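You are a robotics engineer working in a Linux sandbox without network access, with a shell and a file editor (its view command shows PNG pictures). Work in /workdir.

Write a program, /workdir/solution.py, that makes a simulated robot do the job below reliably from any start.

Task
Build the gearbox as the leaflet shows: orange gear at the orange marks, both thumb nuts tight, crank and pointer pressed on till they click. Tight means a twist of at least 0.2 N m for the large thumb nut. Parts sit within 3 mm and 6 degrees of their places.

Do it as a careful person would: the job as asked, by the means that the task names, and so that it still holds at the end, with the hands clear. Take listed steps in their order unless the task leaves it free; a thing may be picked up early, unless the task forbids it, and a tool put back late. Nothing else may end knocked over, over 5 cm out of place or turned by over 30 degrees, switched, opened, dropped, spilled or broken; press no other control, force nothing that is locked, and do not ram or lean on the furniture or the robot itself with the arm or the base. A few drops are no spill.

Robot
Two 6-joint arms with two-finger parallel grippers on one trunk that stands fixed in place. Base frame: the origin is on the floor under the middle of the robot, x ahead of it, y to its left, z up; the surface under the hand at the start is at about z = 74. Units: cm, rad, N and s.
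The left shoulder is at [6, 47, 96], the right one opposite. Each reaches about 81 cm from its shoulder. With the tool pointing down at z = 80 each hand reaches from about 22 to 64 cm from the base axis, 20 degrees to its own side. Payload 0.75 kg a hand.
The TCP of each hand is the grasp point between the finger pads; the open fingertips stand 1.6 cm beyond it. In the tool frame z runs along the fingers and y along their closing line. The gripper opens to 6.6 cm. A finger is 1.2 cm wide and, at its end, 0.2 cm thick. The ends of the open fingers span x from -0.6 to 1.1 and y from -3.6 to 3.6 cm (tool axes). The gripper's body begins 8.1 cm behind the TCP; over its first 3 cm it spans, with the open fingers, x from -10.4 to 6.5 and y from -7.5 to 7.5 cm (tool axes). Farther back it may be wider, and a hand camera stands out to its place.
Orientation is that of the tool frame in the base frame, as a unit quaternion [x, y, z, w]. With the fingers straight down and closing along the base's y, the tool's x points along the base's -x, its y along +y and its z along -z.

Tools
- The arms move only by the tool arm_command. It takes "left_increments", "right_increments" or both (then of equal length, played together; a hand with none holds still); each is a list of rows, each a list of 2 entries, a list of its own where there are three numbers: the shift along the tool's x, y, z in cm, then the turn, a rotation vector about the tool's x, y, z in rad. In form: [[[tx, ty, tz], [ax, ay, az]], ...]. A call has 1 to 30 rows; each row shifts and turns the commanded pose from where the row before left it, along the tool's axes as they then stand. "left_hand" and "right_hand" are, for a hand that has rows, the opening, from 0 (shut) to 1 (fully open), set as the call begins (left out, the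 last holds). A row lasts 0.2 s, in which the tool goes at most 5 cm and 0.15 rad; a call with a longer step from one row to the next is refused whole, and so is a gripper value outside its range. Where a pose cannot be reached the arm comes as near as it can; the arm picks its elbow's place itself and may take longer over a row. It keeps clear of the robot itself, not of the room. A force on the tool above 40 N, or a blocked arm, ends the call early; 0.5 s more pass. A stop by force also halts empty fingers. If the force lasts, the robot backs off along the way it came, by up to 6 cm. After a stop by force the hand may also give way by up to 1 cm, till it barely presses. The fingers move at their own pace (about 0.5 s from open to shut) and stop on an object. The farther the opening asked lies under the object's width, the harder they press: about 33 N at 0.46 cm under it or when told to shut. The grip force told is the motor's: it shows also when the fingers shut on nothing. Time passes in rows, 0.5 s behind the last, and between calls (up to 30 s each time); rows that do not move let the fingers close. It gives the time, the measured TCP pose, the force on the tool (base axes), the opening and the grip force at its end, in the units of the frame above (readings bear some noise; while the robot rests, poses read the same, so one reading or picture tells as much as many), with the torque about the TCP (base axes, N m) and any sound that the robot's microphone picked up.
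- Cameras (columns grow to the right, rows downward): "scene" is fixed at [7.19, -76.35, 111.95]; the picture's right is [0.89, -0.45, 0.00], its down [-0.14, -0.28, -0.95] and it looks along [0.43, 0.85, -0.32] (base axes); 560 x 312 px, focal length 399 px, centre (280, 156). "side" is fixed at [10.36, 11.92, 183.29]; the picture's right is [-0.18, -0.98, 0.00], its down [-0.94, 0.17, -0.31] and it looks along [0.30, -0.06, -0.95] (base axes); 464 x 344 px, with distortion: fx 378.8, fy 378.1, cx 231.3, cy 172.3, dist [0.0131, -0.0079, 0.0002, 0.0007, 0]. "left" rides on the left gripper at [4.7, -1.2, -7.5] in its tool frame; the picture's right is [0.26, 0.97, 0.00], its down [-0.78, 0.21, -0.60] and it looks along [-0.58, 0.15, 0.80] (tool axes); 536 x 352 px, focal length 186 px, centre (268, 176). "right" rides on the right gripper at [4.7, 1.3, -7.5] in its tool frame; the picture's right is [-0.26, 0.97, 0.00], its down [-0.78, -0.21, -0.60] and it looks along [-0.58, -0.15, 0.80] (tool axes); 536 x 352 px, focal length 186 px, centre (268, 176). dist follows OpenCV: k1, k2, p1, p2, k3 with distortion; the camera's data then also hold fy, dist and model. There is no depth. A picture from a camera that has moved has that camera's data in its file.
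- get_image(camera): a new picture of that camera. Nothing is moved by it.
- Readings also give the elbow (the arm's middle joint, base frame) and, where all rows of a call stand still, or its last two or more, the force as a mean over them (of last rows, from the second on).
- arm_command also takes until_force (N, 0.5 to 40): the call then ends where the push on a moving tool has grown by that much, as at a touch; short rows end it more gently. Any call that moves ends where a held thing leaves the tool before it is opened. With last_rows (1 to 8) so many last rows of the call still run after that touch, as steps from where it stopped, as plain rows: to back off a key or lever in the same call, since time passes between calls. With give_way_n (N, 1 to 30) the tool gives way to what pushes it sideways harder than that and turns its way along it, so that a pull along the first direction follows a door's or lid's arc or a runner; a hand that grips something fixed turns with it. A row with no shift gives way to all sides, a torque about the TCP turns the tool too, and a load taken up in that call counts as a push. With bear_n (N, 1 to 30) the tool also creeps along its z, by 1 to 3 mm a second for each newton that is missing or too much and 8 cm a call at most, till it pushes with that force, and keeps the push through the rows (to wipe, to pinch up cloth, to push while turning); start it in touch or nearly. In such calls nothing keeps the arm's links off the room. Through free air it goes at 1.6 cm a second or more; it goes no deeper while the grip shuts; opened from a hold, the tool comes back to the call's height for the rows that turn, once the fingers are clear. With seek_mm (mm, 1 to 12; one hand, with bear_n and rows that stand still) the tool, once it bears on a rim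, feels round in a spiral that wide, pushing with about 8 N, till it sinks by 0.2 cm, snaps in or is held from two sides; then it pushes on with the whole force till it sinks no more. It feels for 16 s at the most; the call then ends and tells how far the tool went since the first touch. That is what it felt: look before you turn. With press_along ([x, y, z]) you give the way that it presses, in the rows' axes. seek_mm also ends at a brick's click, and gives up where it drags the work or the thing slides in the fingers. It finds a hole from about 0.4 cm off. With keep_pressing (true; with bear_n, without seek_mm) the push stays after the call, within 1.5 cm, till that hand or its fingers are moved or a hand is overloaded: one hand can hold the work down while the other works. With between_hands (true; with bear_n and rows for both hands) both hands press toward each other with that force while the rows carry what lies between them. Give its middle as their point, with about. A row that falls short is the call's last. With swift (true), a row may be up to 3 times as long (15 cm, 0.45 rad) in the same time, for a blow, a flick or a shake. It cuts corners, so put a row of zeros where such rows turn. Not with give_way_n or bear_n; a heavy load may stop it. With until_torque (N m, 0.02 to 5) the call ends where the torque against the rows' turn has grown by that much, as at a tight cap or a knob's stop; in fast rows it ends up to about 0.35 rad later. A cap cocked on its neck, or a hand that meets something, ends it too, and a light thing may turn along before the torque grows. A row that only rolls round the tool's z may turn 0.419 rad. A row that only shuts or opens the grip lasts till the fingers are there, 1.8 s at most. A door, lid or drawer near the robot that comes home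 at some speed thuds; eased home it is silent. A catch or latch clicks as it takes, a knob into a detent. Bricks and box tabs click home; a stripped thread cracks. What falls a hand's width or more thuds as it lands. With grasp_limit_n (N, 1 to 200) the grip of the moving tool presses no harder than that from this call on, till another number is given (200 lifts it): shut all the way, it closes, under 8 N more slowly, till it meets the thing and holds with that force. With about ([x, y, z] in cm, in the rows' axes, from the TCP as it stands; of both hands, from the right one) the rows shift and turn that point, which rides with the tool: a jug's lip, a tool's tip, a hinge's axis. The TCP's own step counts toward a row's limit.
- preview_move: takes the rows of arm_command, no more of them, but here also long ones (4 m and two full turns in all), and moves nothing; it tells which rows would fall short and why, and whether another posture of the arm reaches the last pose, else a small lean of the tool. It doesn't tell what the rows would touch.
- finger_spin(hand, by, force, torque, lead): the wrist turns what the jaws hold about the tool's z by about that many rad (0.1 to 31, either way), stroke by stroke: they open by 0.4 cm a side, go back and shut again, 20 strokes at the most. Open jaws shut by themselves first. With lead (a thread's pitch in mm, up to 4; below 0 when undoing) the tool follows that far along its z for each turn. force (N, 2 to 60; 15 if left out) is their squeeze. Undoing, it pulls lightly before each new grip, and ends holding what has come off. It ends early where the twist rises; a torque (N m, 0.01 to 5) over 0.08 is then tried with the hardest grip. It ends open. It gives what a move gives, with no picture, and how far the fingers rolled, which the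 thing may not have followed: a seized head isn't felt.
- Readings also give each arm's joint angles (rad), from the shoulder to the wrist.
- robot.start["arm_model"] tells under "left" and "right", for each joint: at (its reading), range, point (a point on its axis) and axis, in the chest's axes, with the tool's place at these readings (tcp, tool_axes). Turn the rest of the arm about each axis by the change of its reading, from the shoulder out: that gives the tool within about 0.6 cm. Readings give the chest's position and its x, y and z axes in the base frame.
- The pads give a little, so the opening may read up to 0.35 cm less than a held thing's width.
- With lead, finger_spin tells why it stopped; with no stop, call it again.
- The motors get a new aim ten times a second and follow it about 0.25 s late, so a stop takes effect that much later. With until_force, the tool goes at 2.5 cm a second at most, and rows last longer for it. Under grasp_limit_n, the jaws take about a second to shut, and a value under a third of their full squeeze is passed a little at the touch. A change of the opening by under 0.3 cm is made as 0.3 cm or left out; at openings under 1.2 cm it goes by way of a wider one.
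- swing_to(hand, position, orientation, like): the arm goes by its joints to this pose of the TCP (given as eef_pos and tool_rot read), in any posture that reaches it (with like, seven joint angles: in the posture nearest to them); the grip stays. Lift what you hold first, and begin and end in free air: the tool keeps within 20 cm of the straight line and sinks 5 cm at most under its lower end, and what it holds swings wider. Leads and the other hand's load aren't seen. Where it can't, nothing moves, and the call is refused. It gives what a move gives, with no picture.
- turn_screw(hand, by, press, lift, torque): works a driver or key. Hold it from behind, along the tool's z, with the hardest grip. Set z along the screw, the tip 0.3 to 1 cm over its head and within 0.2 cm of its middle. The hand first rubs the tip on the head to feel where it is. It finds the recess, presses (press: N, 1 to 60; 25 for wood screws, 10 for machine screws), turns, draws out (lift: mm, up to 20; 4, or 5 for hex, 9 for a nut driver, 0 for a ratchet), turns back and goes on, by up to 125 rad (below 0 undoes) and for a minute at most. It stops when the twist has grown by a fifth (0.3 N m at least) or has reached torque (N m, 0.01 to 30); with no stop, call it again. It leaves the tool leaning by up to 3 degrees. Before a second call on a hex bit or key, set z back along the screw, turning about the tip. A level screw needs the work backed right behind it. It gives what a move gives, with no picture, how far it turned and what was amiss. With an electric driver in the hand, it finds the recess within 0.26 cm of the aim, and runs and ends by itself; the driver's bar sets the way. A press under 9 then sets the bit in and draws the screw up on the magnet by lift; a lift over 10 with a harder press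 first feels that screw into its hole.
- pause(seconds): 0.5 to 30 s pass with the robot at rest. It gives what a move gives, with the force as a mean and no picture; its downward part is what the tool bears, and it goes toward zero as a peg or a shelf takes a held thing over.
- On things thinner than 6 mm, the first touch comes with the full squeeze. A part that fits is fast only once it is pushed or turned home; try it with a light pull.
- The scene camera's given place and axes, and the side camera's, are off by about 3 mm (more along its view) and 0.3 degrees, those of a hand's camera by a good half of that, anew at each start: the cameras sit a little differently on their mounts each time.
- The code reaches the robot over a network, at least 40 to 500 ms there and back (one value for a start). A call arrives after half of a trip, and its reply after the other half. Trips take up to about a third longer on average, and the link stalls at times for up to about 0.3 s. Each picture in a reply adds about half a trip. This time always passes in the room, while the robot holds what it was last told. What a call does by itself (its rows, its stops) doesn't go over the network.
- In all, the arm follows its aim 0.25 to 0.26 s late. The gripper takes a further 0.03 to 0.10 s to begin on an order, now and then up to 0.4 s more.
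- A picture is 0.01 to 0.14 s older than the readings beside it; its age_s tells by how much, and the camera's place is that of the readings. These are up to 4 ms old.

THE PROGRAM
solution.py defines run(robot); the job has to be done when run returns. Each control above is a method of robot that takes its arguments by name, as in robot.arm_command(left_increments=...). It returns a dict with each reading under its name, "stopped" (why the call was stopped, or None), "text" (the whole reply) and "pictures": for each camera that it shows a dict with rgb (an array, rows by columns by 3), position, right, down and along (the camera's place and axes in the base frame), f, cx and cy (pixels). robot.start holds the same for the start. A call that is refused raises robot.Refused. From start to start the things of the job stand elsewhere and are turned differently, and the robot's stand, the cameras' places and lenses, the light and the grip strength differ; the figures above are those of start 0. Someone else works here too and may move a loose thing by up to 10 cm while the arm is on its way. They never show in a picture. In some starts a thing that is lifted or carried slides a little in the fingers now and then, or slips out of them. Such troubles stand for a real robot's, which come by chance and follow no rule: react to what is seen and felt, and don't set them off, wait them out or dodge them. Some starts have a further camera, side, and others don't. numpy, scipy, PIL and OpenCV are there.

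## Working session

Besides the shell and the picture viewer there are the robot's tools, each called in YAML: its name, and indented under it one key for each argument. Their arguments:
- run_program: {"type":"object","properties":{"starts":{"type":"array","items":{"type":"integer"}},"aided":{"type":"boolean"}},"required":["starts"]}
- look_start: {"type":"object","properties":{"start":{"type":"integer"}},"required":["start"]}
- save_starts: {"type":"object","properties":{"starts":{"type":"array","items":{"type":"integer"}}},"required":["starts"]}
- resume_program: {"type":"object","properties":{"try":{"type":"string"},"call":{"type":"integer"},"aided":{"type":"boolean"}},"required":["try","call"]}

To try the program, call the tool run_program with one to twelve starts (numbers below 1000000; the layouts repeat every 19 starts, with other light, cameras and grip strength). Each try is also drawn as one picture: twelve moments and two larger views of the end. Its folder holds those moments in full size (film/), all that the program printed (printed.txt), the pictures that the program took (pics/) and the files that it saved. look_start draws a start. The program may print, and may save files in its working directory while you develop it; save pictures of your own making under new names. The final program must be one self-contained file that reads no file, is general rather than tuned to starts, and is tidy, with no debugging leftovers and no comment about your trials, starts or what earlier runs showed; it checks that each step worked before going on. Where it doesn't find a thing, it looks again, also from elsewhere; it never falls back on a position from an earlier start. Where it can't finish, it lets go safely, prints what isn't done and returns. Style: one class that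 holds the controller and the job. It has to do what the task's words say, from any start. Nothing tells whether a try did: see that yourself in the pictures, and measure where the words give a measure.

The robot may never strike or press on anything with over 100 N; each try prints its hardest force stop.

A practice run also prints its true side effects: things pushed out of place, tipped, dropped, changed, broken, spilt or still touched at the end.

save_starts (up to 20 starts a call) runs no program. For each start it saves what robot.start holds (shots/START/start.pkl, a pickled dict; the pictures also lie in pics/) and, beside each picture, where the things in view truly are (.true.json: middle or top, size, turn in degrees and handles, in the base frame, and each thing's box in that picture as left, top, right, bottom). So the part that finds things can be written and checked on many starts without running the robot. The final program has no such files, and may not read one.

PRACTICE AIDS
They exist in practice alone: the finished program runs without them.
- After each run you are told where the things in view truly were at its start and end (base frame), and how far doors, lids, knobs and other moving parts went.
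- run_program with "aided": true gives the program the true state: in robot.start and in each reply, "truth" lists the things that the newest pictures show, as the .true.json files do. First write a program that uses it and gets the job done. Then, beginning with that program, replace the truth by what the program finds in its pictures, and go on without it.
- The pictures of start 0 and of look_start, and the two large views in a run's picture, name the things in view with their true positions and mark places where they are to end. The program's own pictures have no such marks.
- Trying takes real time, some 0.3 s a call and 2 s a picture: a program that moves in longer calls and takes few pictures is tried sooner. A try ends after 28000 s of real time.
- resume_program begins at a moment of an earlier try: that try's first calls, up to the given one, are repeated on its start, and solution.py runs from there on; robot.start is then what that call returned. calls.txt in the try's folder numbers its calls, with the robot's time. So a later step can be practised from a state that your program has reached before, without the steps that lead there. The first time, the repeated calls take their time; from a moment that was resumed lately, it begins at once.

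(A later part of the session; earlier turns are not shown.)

View /workdir/view/side0.png

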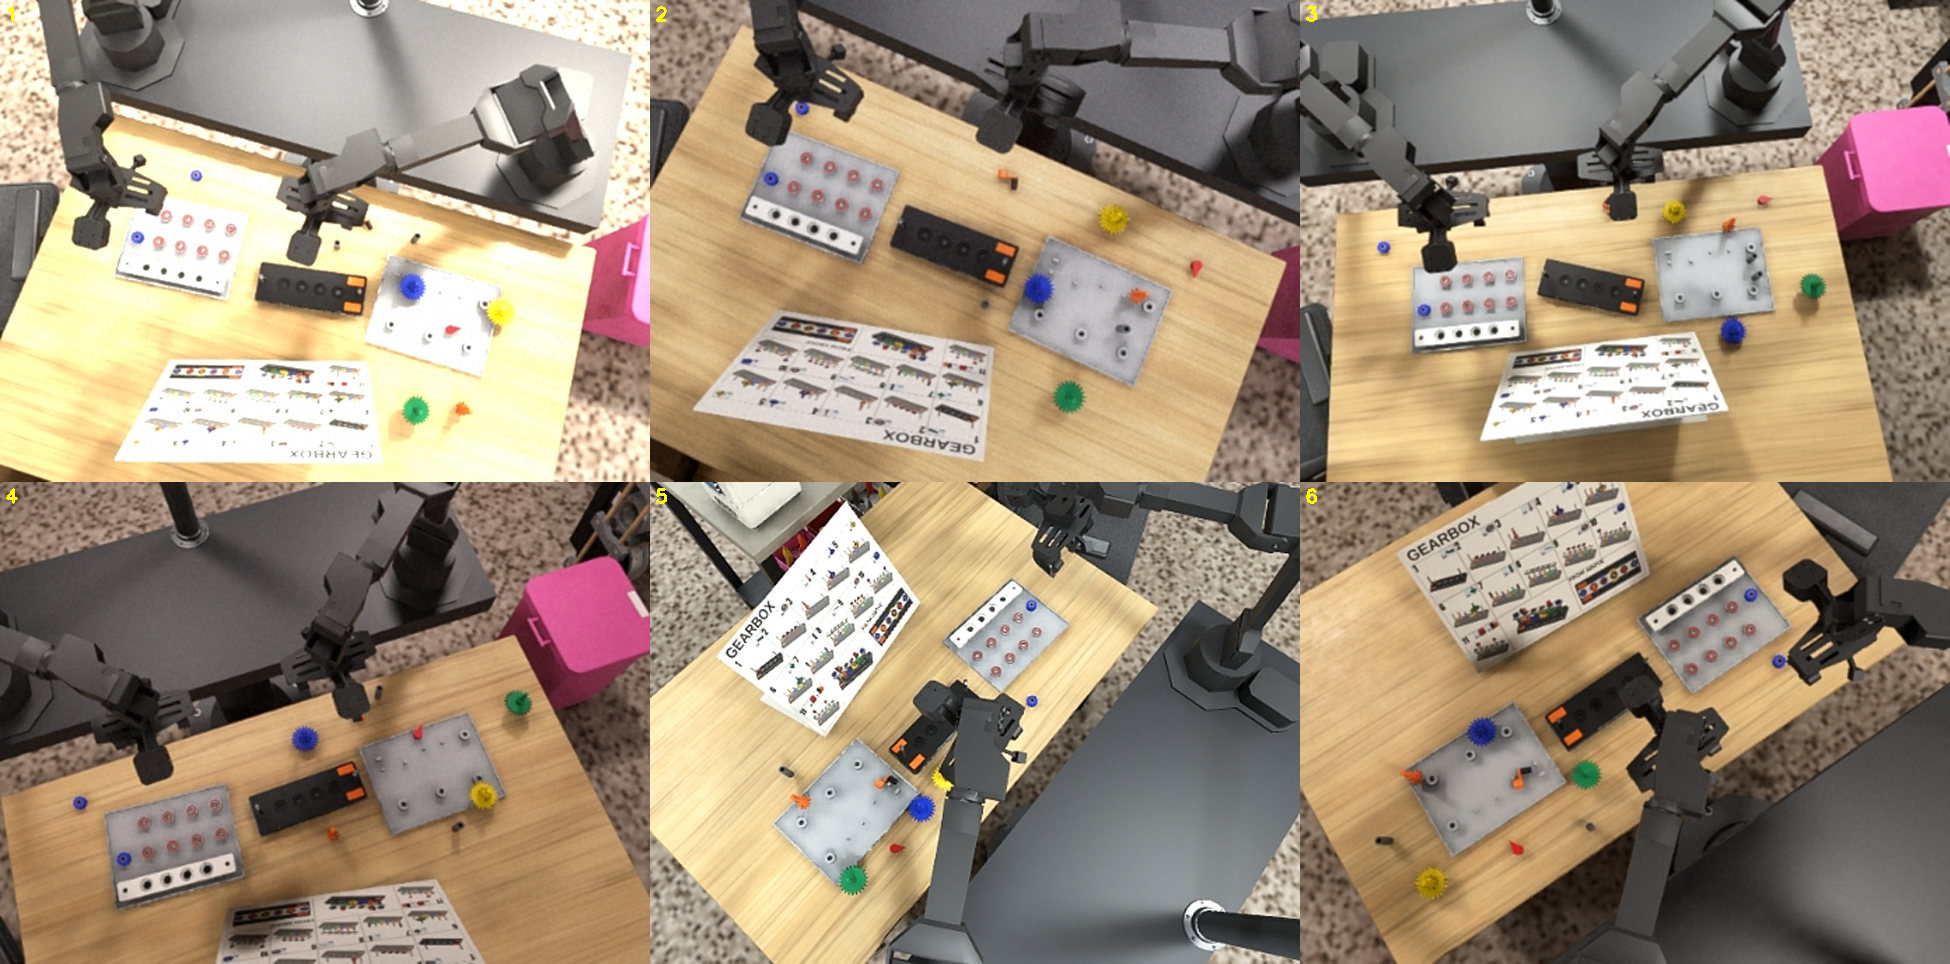

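View /workdir/view/scene0.png

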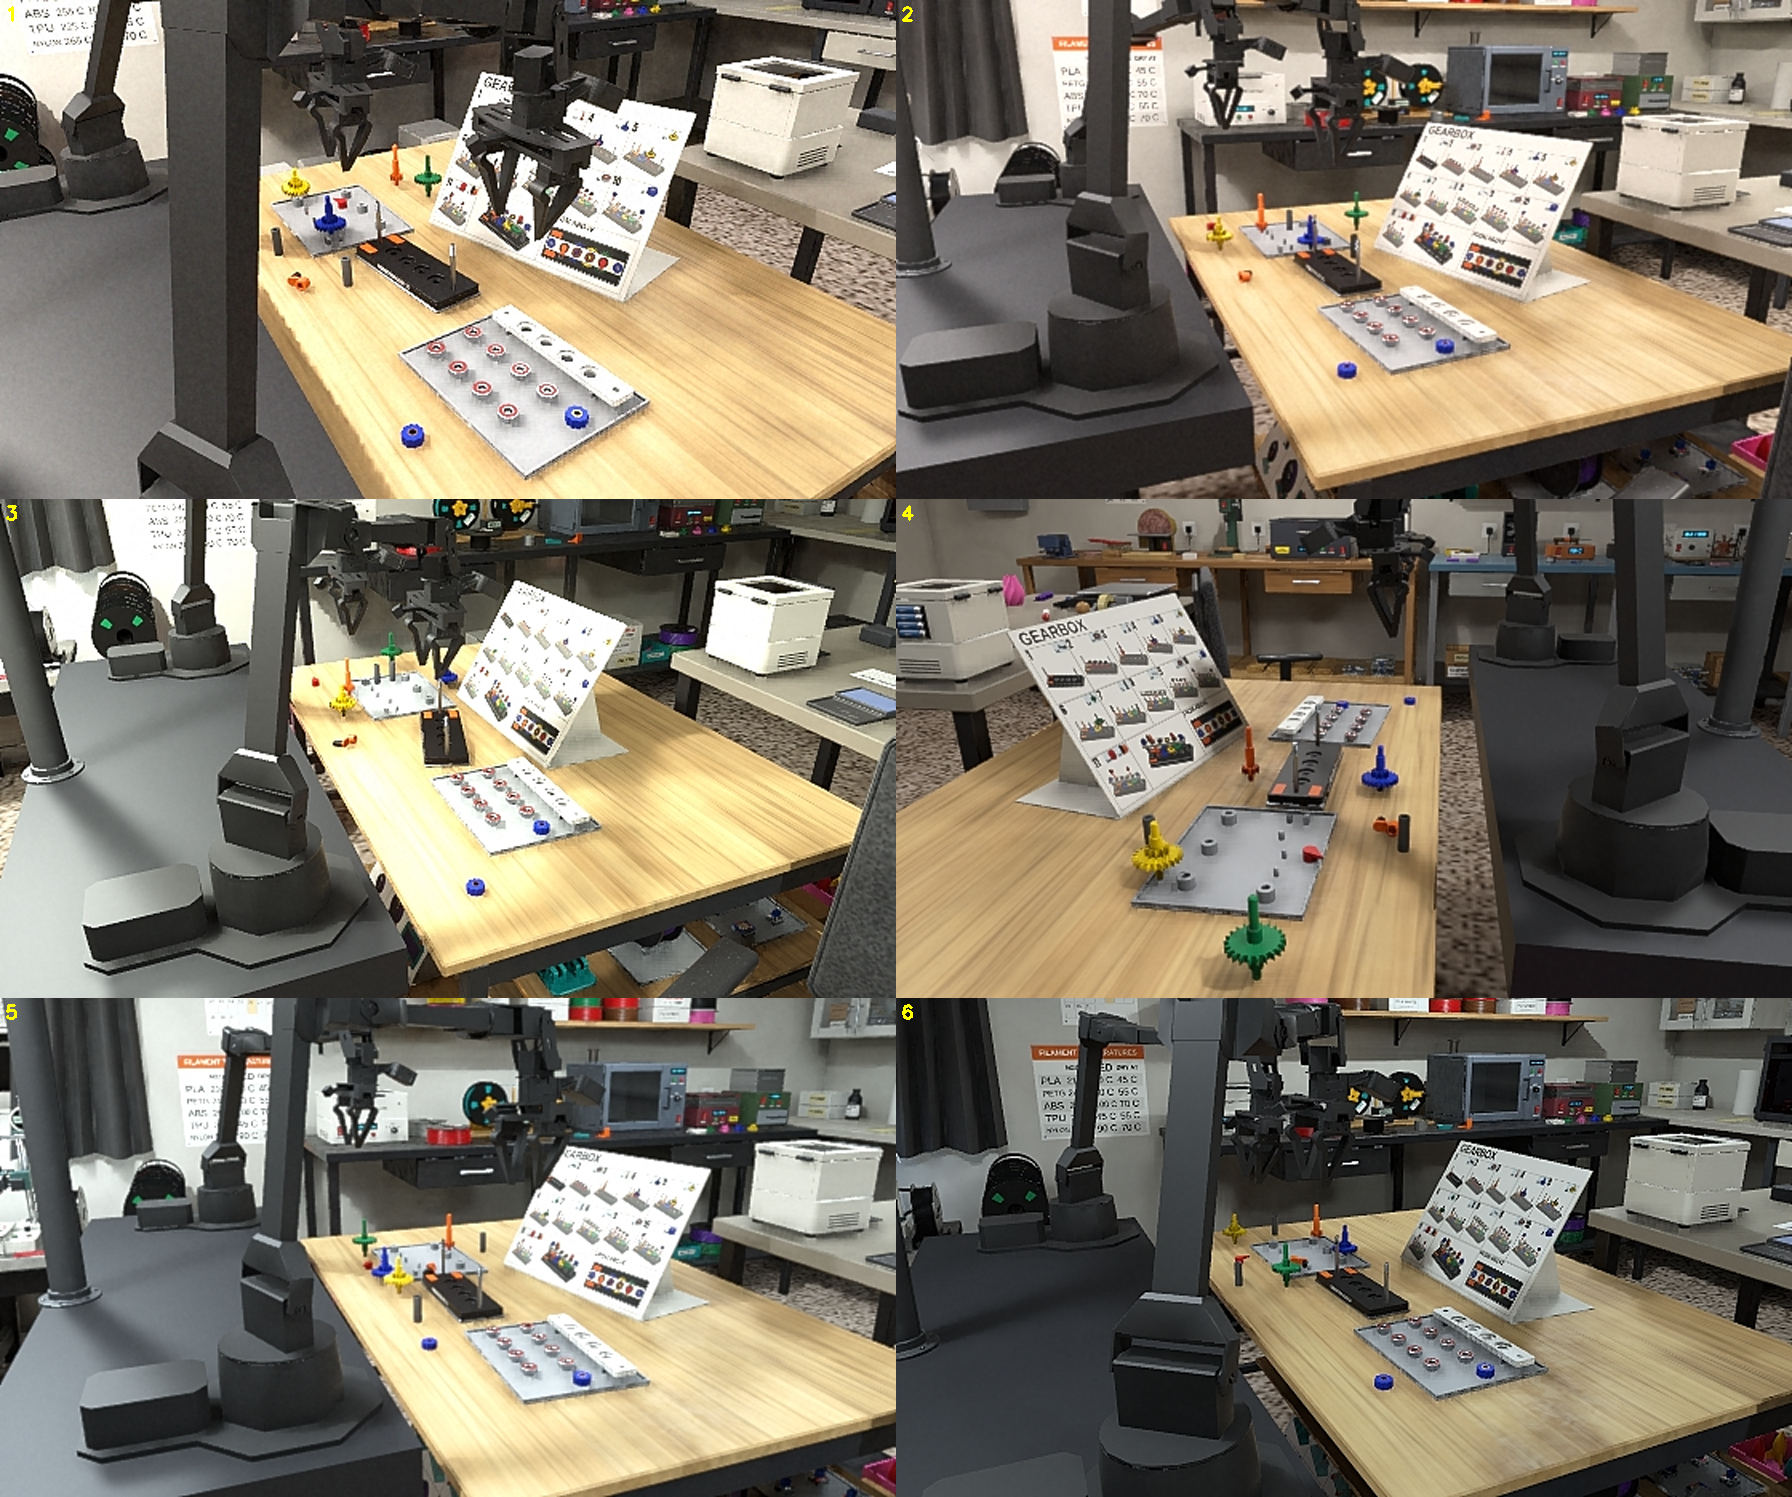

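```bash
cd /workdir; python3 - <<'E'
import json,glob,pickle
for s in range(19):
    T={}
    for f in glob.glob(f'shots/{s}/pics/*.true.json'):
        for t in json.load(open(f))['things']:
            T[(t['name'],tuple(t['centre']))]=t
    st=pickle.load(open(f'shots/{s}/start.pkl','rb'))
    print('==',s,list(st['pictures']), 'chest',st['chest position'], 'scene',st['pictures']['scene']['position'], 'side', st['pictures']['side']['position'] if 'side' in st['pictures'] else None)
    b=[k[1] for k in T if 'red-s' in k[0]]
    print('   bearings x',min(x[0] for x in b),max(x[0] for x in b),'y',min(x[1] for x in b),max(x[1] for x in b),'z',b[0][2],len(b))
    print('   '+' | '.join(f"{k[0].split()[0][:4]}{k[0].split()[-1][:2]} {k[1][0]},{k[1][1]},{k[1][2]} y{T[k]['yaw']:.0f}"+(f" TILT{T[k]['tilt']}" if T[k]['tilt'] else '') for k in sorted(T) if 'red-s' not in k[0]))
E
```

```text
== 0 ['scene', 'right', 'left', 'side'] chest [0.01, 0.02, 96.01] scene [  7.19 -76.35 111.95] side [ 10.36  11.92 183.29]
   bearings x 38.1 45.3 y -28.7 -13.3 z 75.3 8
   bearbr 50.9,-24.2,75.8 y-94 | bluesh 28.2,33.2,77.8 y149 | gearba 43.4,4.3,79.0 y-82 | greesh 47.7,30.5,77.4 y-33 TILT55 | oransh 53.8,17.0,78.6 y-172 | pillsl 24.8,46.7,76.5 y6 | pillsl 48.1,36.1,76.9 y104 | yellsh 67.5,39.3,77.8 y-1
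== 1 ['scene', 'right', 'left', 'side'] chest [0.01, 0.01, 96.0] scene [  5.32 -75.23 127.08] side [ 58.75  13.09 186.7 ]
   bearings x 38.3 45.7 y -29.8 -14.3 z 75.3 8
   bearbr 51.6,-23.8,75.8 y-85 | bluesh 39.5,27.3,78.2 y-11 | gearba 46.0,6.3,79.0 y-82 | greesh 63.9,34.1,78.6 y0 | oransh 61.0,43.3,78.6 y-111 | pillsl 28.9,25.2,76.5 y21 | pillsl 35.3,9.0,76.5 y74 | yellsh 39.3,46.4,77.8 y96 TILT14
== 2 ['scene', 'right', 'left', 'side'] chest [-0.01, 0.02, 95.99] scene [   4.84 -118.94  116.95] side [ 61.05   9.43 185.53]
   bearings x 43.4 50.6 y -34.1 -18.7 z 75.3 8
   bearbr 56.5,-28.3,75.8 y-86 | bluesh 49.1,17.7,78.2 y-76 | gearba 48.1,-0.3,79.0 y-86 | greesh 65.0,30.5,78.6 y58 | oransh 42.7,35.1,79.0 y-158 | pillsl 49.5,35.0,76.9 y76 | pillsl 56.1,9.8,76.5 y-129 | yellsh 30.9,25.4,77.8 y-157
== 3 ['scene', 'right', 'left', 'side'] chest [0.02, -0.0, 96.0] scene [-1.2000e-01 -1.1428e+02  1.3416e+02] side [ 67.32  10.81 188.89]
   bearings x 43.7 50.0 y -28.6 -13.5 z 75.3 8
   bearbr 56.2,-23.6,75.8 y-90 | bluesh 62.2,35.8,77.8 y-36 | gearba 48.7,4.9,79.0 y-109 | greesh 54.3,54.8,78.6 y179 | oransh 37.9,38.6,78.6 y120 | pillsl 46.3,42.6,76.9 y174 | pillsl 50.5,43.1,76.9 y75 | yellsh 33.2,26.2,77.8 y-35
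== 4 ['scene', 'right', 'left', 'side'] chest [0.03, 0.01, 95.98] scene [ 25.18 108.1  117.9 ] side [ 69.39   2.06 190.66]
   bearings x 39.7 47.0 y -27.5 -12.1 z 75.3 8
   bearbr 52.5,-23.0,75.8 y-94 | bluesh 33.3,10.1,77.8 y-148 | gearba 45.6,6.7,79.0 y-89 | greesh 41.1,56.2,78.6 y-128 | oransh 54.7,8.9,78.6 y99 | pillsl 28.5,28.8,76.5 y40 | pillsl 61.4,33.6,76.5 y51 | yellsh 57.3,40.8,78.2 y178
== 5 ['scene', 'right', 'left', 'side'] chest [-0.01, -0.0, 96.01] scene [  -0.89 -116.83  120.03] side [ 16.4   22.97 178.91]
   bearings x 43.5 50.6 y -33.5 -18.2 z 75.3 8
   bearbr 56.3,-28.9,75.8 y-93 | bluesh 35.6,18.0,77.8 y173 | gearba 46.2,1.4,79.0 y-91 | greesh 36.1,37.8,78.6 y-24 | oransh 56.0,33.6,79.0 y0 | pillsl 34.8,-6.4,76.5 y58 | pillsl 64.0,31.5,76.5 y-28 | yellsh 36.1,9.5,77.8 y166
== 6 ['scene', 'right', 'left', 'side'] chest [-0.01, 0.01, 96.0] scene [ -2.68 -98.79 121.87] side [ 26.81  28.12 187.43]
   bearings x 48.8 55.3 y -18.3 -3.2 z 75.3 8
   bearbr 61.5,-13.1,75.8 y-89 | bluesh 61.0,39.0,78.2 y172 | gearba 53.3,15.2,79.0 y-88 | greesh 42.1,26.5,78.6 y54 | oransh 60.3,54.3,79.0 y146 | pillsl 33.5,31.3,76.5 y-36 | pillsl 53.1,65.2,76.5 y-28 | yellsh 41.3,61.4,77.8 y2
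== 7 ['scene', 'right', 'left', 'side'] chest [0.02, -0.0, 96.01] scene [ 13.31 -85.03 122.42] side [ 15.71  -9.71 184.21]
   bearings x 42.3 49.4 y -33.9 -18.6 z 75.3 8
   bearbr 55.4,-28.2,75.8 y-87 | bluesh 32.6,1.4,77.8 y67 | gearba 50.3,0.3,79.0 y-68 | greesh 31.3,31.1,78.6 y-41 | oransh 67.2,41.7,78.6 y-104 | pillsl 37.3,8.8,76.5 y-8 | pillsl 66.8,24.2,76.5 y-118 | yellsh 56.4,22.1,78.2 y27
== 8 ['scene', 'right', 'left', 'side'] chest [-0.01, -0.01, 96.0] scene [ 25.54 -82.9  123.24] side [ 74.78   6.85 182.66]
   bearings x 44.1 50.5 y -33.5 -18.4 z 75.3 8
   bearbr 56.7,-28.3,75.8 y-89 | bluesh 36.8,6.2,77.8 y50 | gearba 49.8,-1.1,79.0 y-81 | greesh 57.5,23.1,79.0 y108 | oransh 32.1,22.3,78.6 y34 | pillsl 31.6,37.2,76.5 y85 | pillsl 40.0,27.5,76.9 y57 | yellsh 64.9,35.5,77.8 y116
== 9 ['scene', 'right', 'left', 'side'] chest [-0.02, 0.01, 96.0] scene [ 11.17 -89.12 108.44] side [  8.59 -10.62 181.37]
   bearings x 43.0 49.6 y -38.2 -23.1 z 75.3 8
   bearbr 55.6,-33.4,75.8 y-92 | bluesh 34.4,-2.0,77.8 y96 | gearba 45.4,-6.2,79.0 y-87 | greesh 42.8,40.7,78.6 y-139 | oransh 55.5,16.7,79.0 y-62 | pillsl 51.2,28.1,76.9 y-70 | pillsl 51.6,42.2,76.5 y-120 | yellsh 33.2,23.2,77.8 y-67
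== 10 ['scene', 'right', 'left', 'side'] chest [-0.0, -0.01, 96.01] scene [-22.54 -45.57 125.05] side [ 67.05  11.88 184.89]
   bearings x 42.6 49.5 y -18.6 -3.4 z 75.3 8
   bearbr 55.5,-13.0,75.8 y-87 | bluesh 69.3,46.1,77.8 y-61 | gearba 44.8,14.1,79.0 y-83 | greesh 32.2,56.6,78.6 y143 | oransh 60.9,50.9,78.6 y21 | pillsl 33.5,19.3,76.5 y-11 | pillsl 54.0,15.2,76.5 y14 | yellsh 34.6,46.7,77.8 y-68
== 11 ['scene', 'right', 'left', 'side'] chest [-0.0, -0.0, 96.0] scene [-22.98 -44.23 130.15] side [ 75.33  38.76 181.84]
   bearings x 47.8 54.0 y -23.5 -8.5 z 75.3 8
   bearbr 60.3,-18.5,75.8 y-90 | bluesh 58.4,31.7,78.2 y176 | gearba 53.9,9.4,79.0 y-105 | greesh 39.1,29.0,78.6 y130 | oransh 55.9,55.4,78.6 y139 | pillsl 40.1,20.5,76.5 y83 | pillsl 41.5,7.4,76.5 y-7 | yellsh 44.2,58.9,77.8 y17
== 12 ['scene', 'right', 'left', 'side'] chest [-0.01, 0.0, 96.0] scene [ 27.92 -89.06 108.49] side [  6.78  -3.01 181.97]
   bearings x 48.3 55.3 y -28.8 -13.5 z 75.3 8
   bearbr 61.1,-24.2,75.8 y-93 | bluesh 62.3,14.6,77.8 y53 | gearba 52.0,5.0,79.0 y-90 | greesh 36.5,25.6,78.6 y-31 | oransh 68.6,33.4,78.6 y12 | pillsl 36.0,10.3,76.5 y-104 | pillsl 50.9,53.1,76.5 y-132 | yellsh 54.9,27.2,78.2 y92
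== 13 ['scene', 'right', 'left', 'side'] chest [-0.01, 0.0, 96.01] scene [ 69.14  85.56 125.81] side [-31.41  61.5  193.09]
   bearings x 37.6 46.4 y -39.3 -23.4 z 75.3 8
   bearbr 50.8,-35.5,75.8 y-100 | bluesh 27.9,31.0,77.8 y91 | gearba 43.8,-5.6,79.0 y-83 | greesh 32.2,42.4,78.6 y154 | oransh 49.9,27.5,79.0 y162 | pillsl 22.3,22.2,76.5 y88 | pillsl 30.1,20.1,76.5 y-60 | yellsh 48.7,42.0,77.8 y123
== 14 ['scene', 'right', 'left', 'side'] chest [0.0, 0.01, 96.02] scene [ 17.44  97.84 115.8 ] side [  7.11  -0.84 179.77]
   bearings x 39.2 45.4 y -29.2 -14.2 z 75.3 8
   bearbr 51.7,-24.2,75.8 y-90 | bluesh 52.5,32.5,78.2 y34 | gearba 44.6,3.6,79.0 y-87 | greesh 44.9,51.3,78.6 y-15 | oransh 41.7,23.2,79.0 y36 | pillsl 28.9,2.5,76.5 y-16 | pillsl 57.0,39.6,76.5 y91 | yellsh 28.6,35.2,77.8 y-146
== 15 ['scene', 'right', 'left', 'side'] chest [-0.0, 0.0, 95.99] scene [ -6.05  86.24 125.2 ] side [ 75.18   7.27 186.19]
   bearings x 42.8 49.0 y -28.5 -13.5 z 75.3 8
   bearbr 55.3,-23.5,75.8 y-90 | bluesh 33.5,0.4,77.8 y-43 | gearba 49.0,3.7,79.0 y-95 | greesh 63.9,33.7,78.6 y-120 | oransh 68.1,45.7,78.6 y47 | pillsl 34.7,9.0,76.5 y105 | pillsl 40.1,43.0,76.9 y-161 | yellsh 58.0,53.4,77.8 y-59
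== 16 ['scene', 'right', 'left', 'side'] chest [-0.0, 0.02, 96.01] scene [ 28.7  109.09 108.44] side [  8.92  20.58 180.92]
   bearings x 43.7 50.7 y -24.3 -8.9 z 75.3 8
   bearbr 56.7,-18.6,75.8 y-87 | bluesh 32.0,7.6,77.8 y114 | gearba 47.2,10.9,79.0 y-88 | greesh 57.5,36.8,79.0 y-112 | oransh 39.5,54.7,78.6 y49 | pillsl 35.6,39.3,76.5 y-48 | pillsl 50.8,31.0,76.9 y124 | yellsh 67.3,44.7,77.8 y-50
== 17 ['scene', 'right', 'left', 'side'] chest [-0.01, -0.01, 96.02] scene [   0.16 -120.08  116.47] side [ 61.05   3.72 189.82]
   bearings x 42.8 49.2 y -28.0 -13.0 z 75.3 8
   bearbr 55.4,-23.1,75.8 y-91 | bluesh 52.1,39.9,78.2 y77 | gearba 49.0,4.5,79.0 y-98 | greesh 31.2,3.5,78.6 y-69 | oransh 35.1,12.7,78.6 y132 | pillsl 40.2,43.0,76.9 y-31 | pillsl 45.5,43.0,76.9 y69 | yellsh 47.3,56.0,77.8 y152
== 18 ['scene', 'right', 'left', 'side'] chest [-0.01, -0.01, 96.0] scene [ -1.65  87.82 124.33] side [ 49.94   8.02 188.77]
   bearings x 42.7 49.8 y -33.2 -17.8 z 75.3 8
   bearbr 55.5,-28.6,75.8 y-94 | bluesh 29.9,46.7,77.8 y-11 | gearba 49.0,1.0,79.0 y-91 | greesh 32.6,28.5,78.6 y-13 | oransh 57.0,20.4,79.0 y-75 | pillsl 52.9,22.0,76.9 y-155 | pillsl 60.0,49.3,76.5 y179 | yellsh 64.7,34.7,77.8 y177
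```

```bash
cd /workdir; cat > solution.py <<'E'
import numpy as np, time, os, pickle
from scipy.spatial.transform import Rotation as Rot
def run(robot):
    print('cwd', os.getcwd(), os.listdir('.'), os.path.exists('/workdir/tools'), os.cpu_count())
    print([m for m in dir(robot) if not m.startswith('_')])
    s = robot.start
    print(s.get('truth'))
    t=time.time()
    r = robot.arm_command(left_increments=[[[0,0,-2],[0,0,0]]]*2)
    print(time.time()-t, r['text'], list(r['pictures']), list(r))
    t=time.time()
    r = robot.get_image(camera='left')
    print(time.time()-t, r['text'], list(r['pictures']), list(r))
    t=time.time()
    r = robot.pause(seconds=0.5)
    print(time.time()-t, r['text'], list(r['pictures']), list(r))
    t=time.time()
    r = robot.preview_move(left_increments=[[[0,0,20],[0,0,0]],[[-50,0,0],[0,0,0]]])
    print(time.time()-t, r['text'], list(r['pictures']), list(r))
    t=time.time()
    r = robot.arm_command(left_increments=[[[0,0,0],[0,-0.1,0]]]*3+[[[0,0,0],[0,0,0]]]*3)
    print(time.time()-t, r['text'], list(r['pictures']), list(r))
E
```

```text
(no output)
```

run_program:
  starts: [0]
  aided: true

```text
start 0: the program ran to its end; ended at 5 s after 5 calls; force stops 0; side effects: none; picture: runs/002_start0/film.png
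truly, at the start (base frame, cm): gearbox base middle [43.4, 4.3, 79.0], turned -82.0 degrees; orange gear shaft middle [53.8, 17.0, 78.6], turned -172.0 degrees; blue gear shaft middle [28.2, 33.2, 77.8], turned 149.0 degrees; yellow gear shaft middle [67.5, 39.3, 77.8], turned -1.0 degrees; green gear shaft middle [47.7, 30.5, 77.4], turned -33.0 degrees; red-sealed bearing middle [45.3, -13.8, 75.3], turned -94.0 degrees; red-sealed bearing middle [44.9, -18.8, 75.3], turned -94.0 degrees; red-sealed bearing middle [44.6, -23.7, 75.3], turned -94.0 degrees; red-sealed bearing middle [44.2, -28.7, 75.3], turned -94.0 degrees; red-sealed bearing middle [39.1, -13.3, 75.3], turned -94.0 degrees; red-sealed bearing middle [38.8, -18.3, 75.3], turned -94.0 degrees; red-sealed bearing middle [38.4, -23.3, 75.3], turned -94.0 degrees; red-sealed bearing middle [38.1, -28.3, 75.3], turned -94.0 degrees; bearing bridge middle [50.9, -24.2, 75.8], turned -94.0 degrees; pillar sleeve middle [24.8, 46.7, 76.5], turned 6.0 degrees; pillar sleeve middle [48.1, 36.1, 76.9], turned 104.0 degrees
truly, at the end (base frame, cm): gearbox base middle [43.4, 4.3, 79.0], turned -82.0 degrees; orange gear shaft middle [53.8, 17.0, 78.6], turned -172.0 degrees; blue gear shaft middle [28.2, 33.2, 77.8], turned 149.0 degrees; yellow gear shaft middle [67.5, 39.3, 77.8], turned -1.0 degrees; green gear shaft middle [47.7, 30.5, 77.4], turned -33.0 degrees; red-sealed bearing middle [45.3, -13.8, 75.3], turned -94.0 degrees; red-sealed bearing middle [44.9, -18.8, 75.3], turned -94.0 degrees; red-sealed bearing middle [44.6, -23.7, 75.3], turned -94.0 degrees; red-sealed bearing middle [44.2, -28.7, 75.3], turned -94.0 degrees; red-sealed bearing middle [39.1, -13.3, 75.3], turned -94.0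 degrees; red-sealed bearing middle [38.8, -18.3, 75.3], turned -94.0 degrees; red-sealed bearing middle [38.4, -23.3, 75.3], turned -94.0 degrees; red-sealed bearing middle [38.1, -28.3, 75.3], turned -94.0 degrees; bearing bridge middle [50.9, -24.2, 75.8], turned -94.0 degrees; pillar sleeve middle [24.8, 46.7, 76.5], turned 6.0 degrees; pillar sleeve middle [48.1, 36.1, 76.9], turned 104.0 degrees
ft_joint angles: [0.939, 0.466, 0.0, 0.892, -0.002, 1.803, 0.932]
left_elbow: [17.09, 31.81, 120.1]
right_eef_pos: [38.81, -28.27, 106.14]
right_tool_rot: [-0.002, 1.0, -0.005, -0.01]
right_wrist_force: [-0.1, -0.9, 0.2]
right_mean force: [-0.45, -0.08, -0.3]
right_torque: [-0.04, -0.01, 0.01]
right_opening: 6.6
right_grasp_force: 0.0
right_joint angles: [0.518, 0.075, 0.0, 1.473, 0.0, 1.614, 0.515]
right_elbow: [13.1, -42.88, 125.52]
chest position: [0.01, 0.02, 96.01]
chest axes: [[1.0, 0.0, 0.0], [0.0, 1.0, 0.0], [0.0, 0.0, 1.0]] [] ['stopped', 'text', 'time', 'left_eef_pos', 'left_tool_rot', 'left_wrist_force', 'left_mean force', 'left_torque', 'left_opening', 'left_grasp_force', 'left_joint angles', 'left_elbow', 'right_eef_pos', 'right_tool_rot', 'right_wrist_force', 'right_mean force', 'right_torque', 'right_opening', 'right_grasp_force', 'right_joint angles', 'right_elbow', 'chest position', 'chest axes', 'truth', 'pictures']
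0.19959473609924316 left hand would fall short: row 2 (row 2: the arm is stretched; short by 33.0 cm and 0.0 rad; no clear posture reaches the last pose from here) [] ['stopped', 'text', 'left hand would fall short', 'truth', 'pictures']
1.0468838214874268 time: 4.9
left_eef_pos: [34.45, 8.18, 105.82]
left_tool_rot: [0.005, 0.99, 0.012, 0.139]
left_wrist_force: [2.2, -5.2, 1.8]
left_mean force: [2.79, -4.41, 1.57]
left_torque: [0.03, 0.05, 0.01]
left_opening: 6.6
left_grasp_force: 0.1
left_joint angles: [1.042, 0.339, 0.0, 1.14, -0.251, 1.539, 1.023]
left_elbow: [13.9, 33.51, 122.32]
right_eef_pos: [38.81, -28.27, 106.14]
right_tool_rot: [-0.002, 1.0, -0.005, -0.01]
right_wrist_force: [0.0, 0.4, 0.4]
right_mean force: [-0.36, -0.3, -0.24]
right_torque: [-0.01, -0.02, 0.02]
right_opening: 6.6
right_grasp_force: 0.1
right_joint angles: [0.518, 0.075, 0.0, 1.473, 0.002, 1.614, 0.515]
right_elbow: [13.1, -42.88, 125.52]
left joints allow a turn about the tool's z of: [4.014, -1.92]
chest position: [0.01, 0.02, 96.01]
chest axes: [[1.0, 0.0, 0.0], [0.0, 1.0, 0.0], [0.0, 0.0, 1.0]] [] ['stopped', 'text', 'time', 'left_eef_pos', 'left_tool_rot', 'left_wrist_force', 'left_mean force', 'left_torque', 'left_opening', 'left_grasp_force', 'left_joint angles', 'left_elbow', 'right_eef_pos', 'right_tool_rot', 'right_wrist_force', 'right_mean force', 'right_torque', 'right_opening', 'right_grasp_force', 'right_joint angles', 'right_elbow', "left joints allow a turn about the tool's z of", 'chest position', 'chest axes', 'truth', 'pictures']
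```

```bash
cd /workdir; ls -laR runs | head -50; cut -c1-600 runs/002_start0/printed.txt | head -90; cat runs/002_start0/calls.txt
```

```text
runs:
total 12
drwxr-xr-x 3 agent agent 4096 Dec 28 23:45 .
drwxr-xr-x 8 agent agent 4096 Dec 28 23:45 ..
drwxr-xr-x 4 agent agent 4096 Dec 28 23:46 002_start0

runs/002_start0:
total 1108
drwxr-xr-x 4 agent agent    4096 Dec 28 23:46 .
drwxr-xr-x 3 agent agent    4096 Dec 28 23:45 ..
-rw-r--r-- 1 agent agent      93 Jan  1  1970 calls.txt
drwxr-xr-x 2 agent agent    4096 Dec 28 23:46 film
-rw-r--r-- 1 agent agent 1098069 Jan  1  1970 film.png
drwxr-xr-x 2 agent agent    4096 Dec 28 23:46 pics
-rw-r--r-- 1 agent agent    6372 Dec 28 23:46 printed.txt
-rw-r--r-- 1 agent agent    1041 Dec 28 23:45 solution.py

runs/002_start0/film:
total 3656
drwxr-xr-x 2 agent agent   4096 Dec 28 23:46 .
drwxr-xr-x 4 agent agent   4096 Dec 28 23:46 ..
-rw-r--r-- 1 agent agent 309710 Jan  1  1970 00_0s.png
-rw-r--r-- 1 agent agent 309710 Jan  1  1970 01_0s.png
-rw-r--r-- 1 agent agent 309710 Jan  1  1970 02_0s.png
-rw-r--r-- 1 agent agent 309710 Jan  1  1970 03_0s.png
-rw-r--r-- 1 agent agent 309710 Jan  1  1970 04_0s.png
-rw-r--r-- 1 agent agent 309710 Jan  1  1970 05_0s.png
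-rw-r--r-- 1 agent agent 309091 Jan  1  1970 06_5s.png
-rw-r--r-- 1 agent agent 309091 Jan  1  1970 07_5s.png
-rw-r--r-- 1 agent agent 309091 Jan  1  1970 08_5s.png
-rw-r--r-- 1 agent agent 309091 Jan  1  1970 09_5s.png
-rw-r--r-- 1 agent agent 309091 Jan  1  1970 10_5s.png
-rw-r--r-- 1 agent agent 309091 Jan  1  1970 11_5s.png

runs/002_start0/pics:
total 1380
drwxr-xr-x 2 agent agent   4096 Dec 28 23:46 .
drwxr-xr-x 4 agent agent   4096 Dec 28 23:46 ..
-rw-r--r-- 1 agent agent    192 Jan  1  1970 000_left.json
-rw-r--r-- 1 agent agent 277575 Jan  1  1970 000_left.png
-rw-r--r-- 1 agent agent    197 Jan  1  1970 000_right.json
-rw-r--r-- 1 agent agent 256308 Jan  1  1970 000_right.png
-rw-r--r-- 1 agent agent    195 Jan  1  1970 000_scene.json
-rw-r--r-- 1 agent agent 324960 Jan  1  1970 000_scene.png
-rw-r--r-- 1 agent agent    275 Jan  1  1970 000_side.json
-rw-r--r-- 1 agent agent 241577 Jan  1  1970 000_side.png
-rw-r--r-- 1 agent agent    195 Jan  1  1970 002_left.json
-rw-r--r-- 1 agent agent 275316 Jan  1  1970 002_left.png
cwd /workdir/runs/002_start0 ['.link', 'solution.py', 'printed.txt', 'pics'] True 2
['Refused', 'start']
[{'name': 'gearbox base', 'centre': [43.4, 4.3, 79.0], 'size': [24.0, 9.0, 9.9], 'yaw': -82.0, 'tilt': 0, 'foot_top_z': [74.0, 83.9]}, {'name': 'orange gear shaft', 'centre': [53.8, 17.0, 78.6], 'size': [2.9, 2.8, 9.3], 'yaw': -172.0, 'tilt': 0, 'foot_top_z': [74.0, 83.3]}, {'name': 'blue gear shaft', 'centre': [28.2, 33.2, 77.8], 'size': [5.9, 5.9, 7.7], 'yaw': 149.0, 'tilt': 0, 'foot_top_z': [74.0, 81.7]}, {'name': 'yellow gear shaft', 'centre': [67.5, 39.3, 77.8], 'size': [5.9, 5.9, 7.7], 'yaw': -1.0, 'tilt': 0, 'foot_top_z': [74.0, 81.7]}, {'name': 'green gear shaft', 'centre': [47.7, 30.5
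0.5969457626342773 time: 1.1
left_eef_pos: [34.25, 8.53, 106.46]
left_tool_rot: [0.003, 1.0, 0.008, -0.004]
left_wrist_force: [-2.9, 4.2, -1.7]
left_torque: [-0.02, -0.03, -0.03]
left_opening: 6.6
left_grasp_force: 0.1
left_joint angles: [0.939, 0.464, 0.0, 0.897, -0.002, 1.799, 0.932]
left_elbow: [17.11, 31.9, 120.2]
right_eef_pos: [38.81, -28.27, 106.14]
right_tool_rot: [-0.002, 1.0, -0.005, -0.01]
right_wrist_force: [0.1, -0.5, -0.3]
right_torque: [0.02, -0.03, 0.02]
right_opening: 6.6
right_grasp_force: 0.1
right_joint angles: [0.518, 0.075, 0.0, 1.473, 0.0, 1.614, 0.515]
right_elbow: [13.1, -42.88, 125.52]
left joints allow a turn about the tool's z of: [3.84, -2.094]
chest position: [0.01, 0.02, 96.01]
chest axes: [[1.0, 0.0, 0.0], [0.0, 1.0, 0.0], [0.0, 0.0, 1.0]] [] ['stopped', 'text', 'time', 'left_eef_pos', 'left_tool_rot', 'left_wrist_force', 'left_torque', 'left_opening', 'left_grasp_force', 'left_joint angles', 'left_elbow', 'right_eef_pos', 'right_tool_rot', 'right_wrist_force', 'right_torque', 'right_opening', 'right_grasp_force', 'right_joint angles', 'right_elbow', "left joints allow a turn about the tool's z of", 'chest position', 'chest axes', 'truth', 'pictures']
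0.4506564140319824 taken ['left'] ['stopped', 'text', 'taken', 'truth', 'pictures']
0.7275676727294922 time: 2.7
left_eef_pos: [34.25, 8.53, 106.51]
left_tool_rot: [0.003, 1.0, 0.009, -0.004]
left_wrist_force: [-3.1, 3.7, -1.8]
left_mean force: [-3.05, 4.22, -2.09]
left_torque: [-0.05, 0.01, -0.01]
left_opening: 6.6
left_grasp_force: 0.1
left_joint angles: [0.939, 0.466, 0.0, 0.892, -0.002, 1.803, 0.932]
left_elbow: [17.09, 31.81, 120.1]
right_eef_pos: [38.81, -28.27, 106.14]
right_tool_rot: [-0.002, 1.0, -0.005, -0.01]
right_wrist_force: [-0.1, -0.9, 0.2]
right_mean force: [-0.45, -0.08, -0.3]
right_torque: [-0.04, -0.01, 0.01]
right_opening: 6.6
right_grasp_force: 0.0
right_joint angles: [0.518, 0.075, 0.0, 1.473, 0.0, 1.614, 0.515]
right_elbow: [13.1, -42.88, 125.52]
chest position: [0.01, 0.02, 96.01]
chest axes: [[1.0, 0.0, 0.0], [0.0, 1.0, 0.0], [0.0, 0.0, 1.0]] [] ['stopped', 'text', 'time', 'left_eef_pos', 'left_tool_rot', 'left_wrist_force', 'left_mean force', 'left_torque', 'left_opening', 'left_grasp_force', 'left_joint angles', 'left_elbow', 'right_eef_pos', 'right_tool_rot', 'right_wrist_force', 'right_mean force', 'right_torque', 'right_opening', 'right_grasp_force', 'right_joint angles', 'right_elbow', 'chest position', 'chest axes', 'truth', 'pictures']
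0.19959473609924316 left hand would fall short: row 2 (row 2: the arm is stretched; short by 33.0 cm and 0.0 rad; no clear posture reaches the last pose from here) [] ['stopped', 'text', 'left hand would fall short', 'truth', 'pictures']
1.0468838214874268 time: 4.9
left_eef_pos: [34.45, 8.18, 105.82]
left_tool_rot: [0.005, 0.99, 0.012, 0.139]
left_wrist_force: [2.2, -5.2, 1.8]
left_mean force: [2.79, -4.41, 1.57]
left_torque: [0.03, 0.05, 0.01]
left_opening: 6.6
left_grasp_force: 0.1
left_joint angles: [1.042, 0.339, 0.0, 1.14, -0.251, 1.539, 1.023]
left_elbow: [13.9, 33.51, 122.32]
right_eef_pos: [38.81, -28.27, 106.14]
right_tool_rot: [-0.002, 1.0, -0.005, -0.01]
right_wrist_force: [0.0, 0.4, 0.4]
right_mean force: [-0.36, -0.3, -0.24]
right_torque: [-0.01, -0.02, 0.02]
right_opening: 6.6
right_grasp_force: 0.1
right_joint angles: [0.518, 0.075, 0.0, 1.473, 0.002, 1.614, 0.515]
right_elbow: [13.1, -42.88, 125.52]
left joints allow a turn about the tool's z of: [4.014, -1.92]
chest position: [0.01, 0.02, 96.01]
chest axes: [[1.0, 0.0, 0.0], [0.0, 1.0, 0.0], [0.0, 0.0, 1.0]] [] ['stopped', 'text', 'time', 'left_eef_pos', 'left_tool_rot', 'left_wrist_force', 'left_mean force', 'left_torque', 'left_opening', 'left_grasp_force', 'left_joint angles', 'left_elbow', 'right_eef_pos', 'right_tool_rot', 'right_wrist_force', 'right_mean force', 'right_torque', 'right_opening', 'right_grasp_force', 'right_joint angles', 'right_elbow', "left joints allow a turn about the tool's z of", 'chest position', 'chest axes', 'truth', 'pictures']
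1 1.1 s arm_command
2 1.3 s get_image
3 2.7 s pause
4 2.9 s preview_move
5 4.9 s arm_command
```

View /workdir/runs/002_start0/film.png

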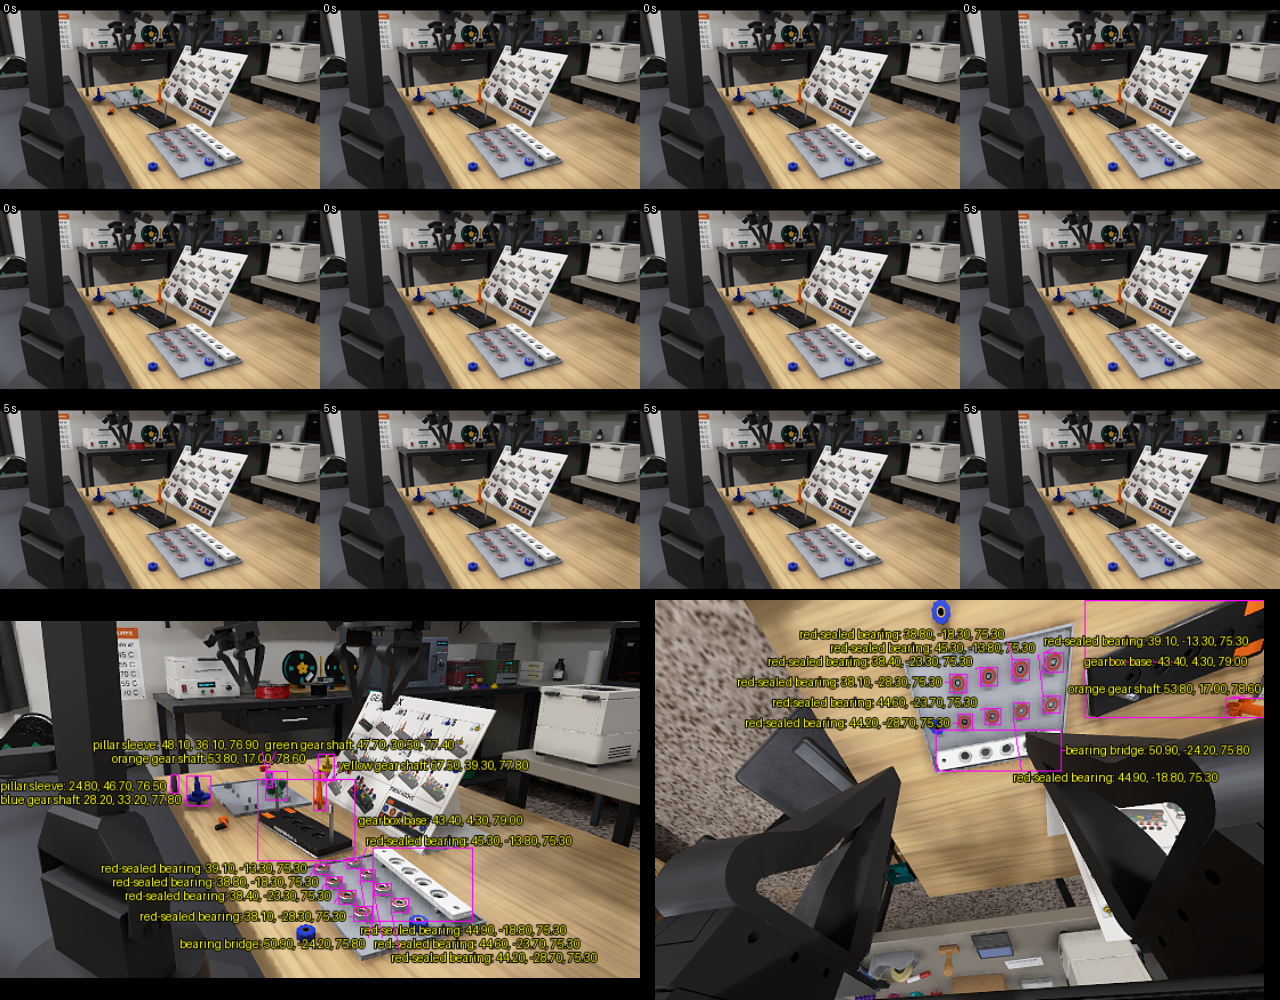

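```bash
cd /workdir; cat > tools/dev.py <<'E'
import numpy as np, time, os, pickle, cv2
from scipy.spatial.transform import Rotation as Rot
np.set_printoptions(precision=3,suppress=True,linewidth=200)
DOWN=np.array([[-1.,0,0],[0,1,0],[0,0,-1]])
def rv(v): return Rot.from_rotvec(v).as_matrix()
def lg(R): return Rot.from_matrix(R).as_rotvec()
def tool(yaw,tilt=0,roll=0):
    "yaw: heading in which the fingers lean; tilt: lean from straight down"
    return rv([0,0,np.radians(yaw)])@rv([0,-np.radians(tilt),0])@DOWN@rv([np.radians(roll),0,0])
SH={'left':np.array([6,47.]),'right':np.array([6,-47.])}
def radial(h,p):
    d=np.asarray(p)[:2]-SH[h]; return np.degrees(np.arctan2(d[1],d[0]))
class Dev:
    def __init__(s,robot):
        s.r=robot; s.last=robot.start; s.n=0; s.log=[]
        s.cmd={h:s.pose(h) for h in('left','right')}
    def pose(s,h): return np.array(s.last[h+'_eef_pos']),Rot.from_quat(s.last[h+'_tool_rot']).as_matrix()
    def rows(s,h,p,R,v=4.,w=.13,n=None):
        p0,R0=s.cmd[h]; p=np.asarray(p,float); d=lg(R0.T@R)
        n=n or max(1,int(np.ceil(max(np.linalg.norm(p-p0)/v,np.linalg.norm(d)/w))))
        out=[]
        for k in range(n):
            Rk=R0@rv(d*k/n); out.append([(Rk.T@(p-p0)/n).tolist(),(d/n).tolist()])
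        s.cmd[h]=(p,R); return out
    def send(s,h,rows,**kw):
        for i in range(0,len(rows),30):
            s.last=s.r.arm_command(**{h+'_increments':rows[i:i+30]},**kw)
            if s.last['stopped']: print('STOP',s.last['stopped']); break
        return s.last
    def go(s,h,p,R=None,v=4.,w=.13,hold=1,grip=None,**kw):
        R=s.cmd[h][1] if R is None else R
        if grip is not None: kw[h+'_hand']=grip
        return s.send(h,s.rows(h,p,R,v,w)+[[[0,0,0],[0,0,0]]]*hold,**kw)
    def err(s,h):
        p,R=s.pose(h); return p-s.cmd[h][0],np.degrees(lg(R@s.cmd[h][1].T))
    def show(s,h,tag=''):
        e=s.err(h); print(tag,'t',s.last['time'],'p',s.pose(h)[0],'err',e[0],e[1],'F',s.last[h+'_wrist_force'],'open',s.last[h+'_opening'])
    def pic(s,c,tag=''):
        r=s.r.get_image(camera=c); P=r['pictures'][c]; s.n+=1
        rec=dict(P,cam=c,tag=tag,read={k:v for k,v in s.last.items() if k not in('pictures','text','truth','arm_model')},truth=r.get('truth'),cmd=dict(s.cmd))
        pickle.dump(rec,open(f'p{s.n:03d}_{c}_{tag}.pkl','wb')); return rec
E
cat > solution.py <<'E'
import sys; sys.path.insert(0,'/workdir/tools')
from dev import *
def run(robot):
    d=Dev(robot)
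    d.go('left',[30,35,105],tool(-20)); d.show('left')
    for p,yaw,tilt in [([52,-8,103],20,45),([55,-6,97],20,45),([55,-6,90],20,45),([55,2,103],25,45),([52,2,95],25,45),([52,2,88],25,40)]:
        d.go('right',p,tool(yaw,tilt)); d.show('right'); d.pic('right','leaf')
    d.pic('scene'); d.pic('side')
    d.go('right',[35,-20,100],tool(40,0))
    for i in range(5):
        d.send('right',[[[0,0,0],[0,0,0]]]); d.show('right','zero')
    for ax in range(3):
        for sg in (1,-1):
            for i in range(10):
                p=d.cmd['right'][0].copy(); p[ax]+=0.1*sg
                d.go('right',p); d.show('right',f'step{ax}{sg}')
E
```

```text
(no output)
```

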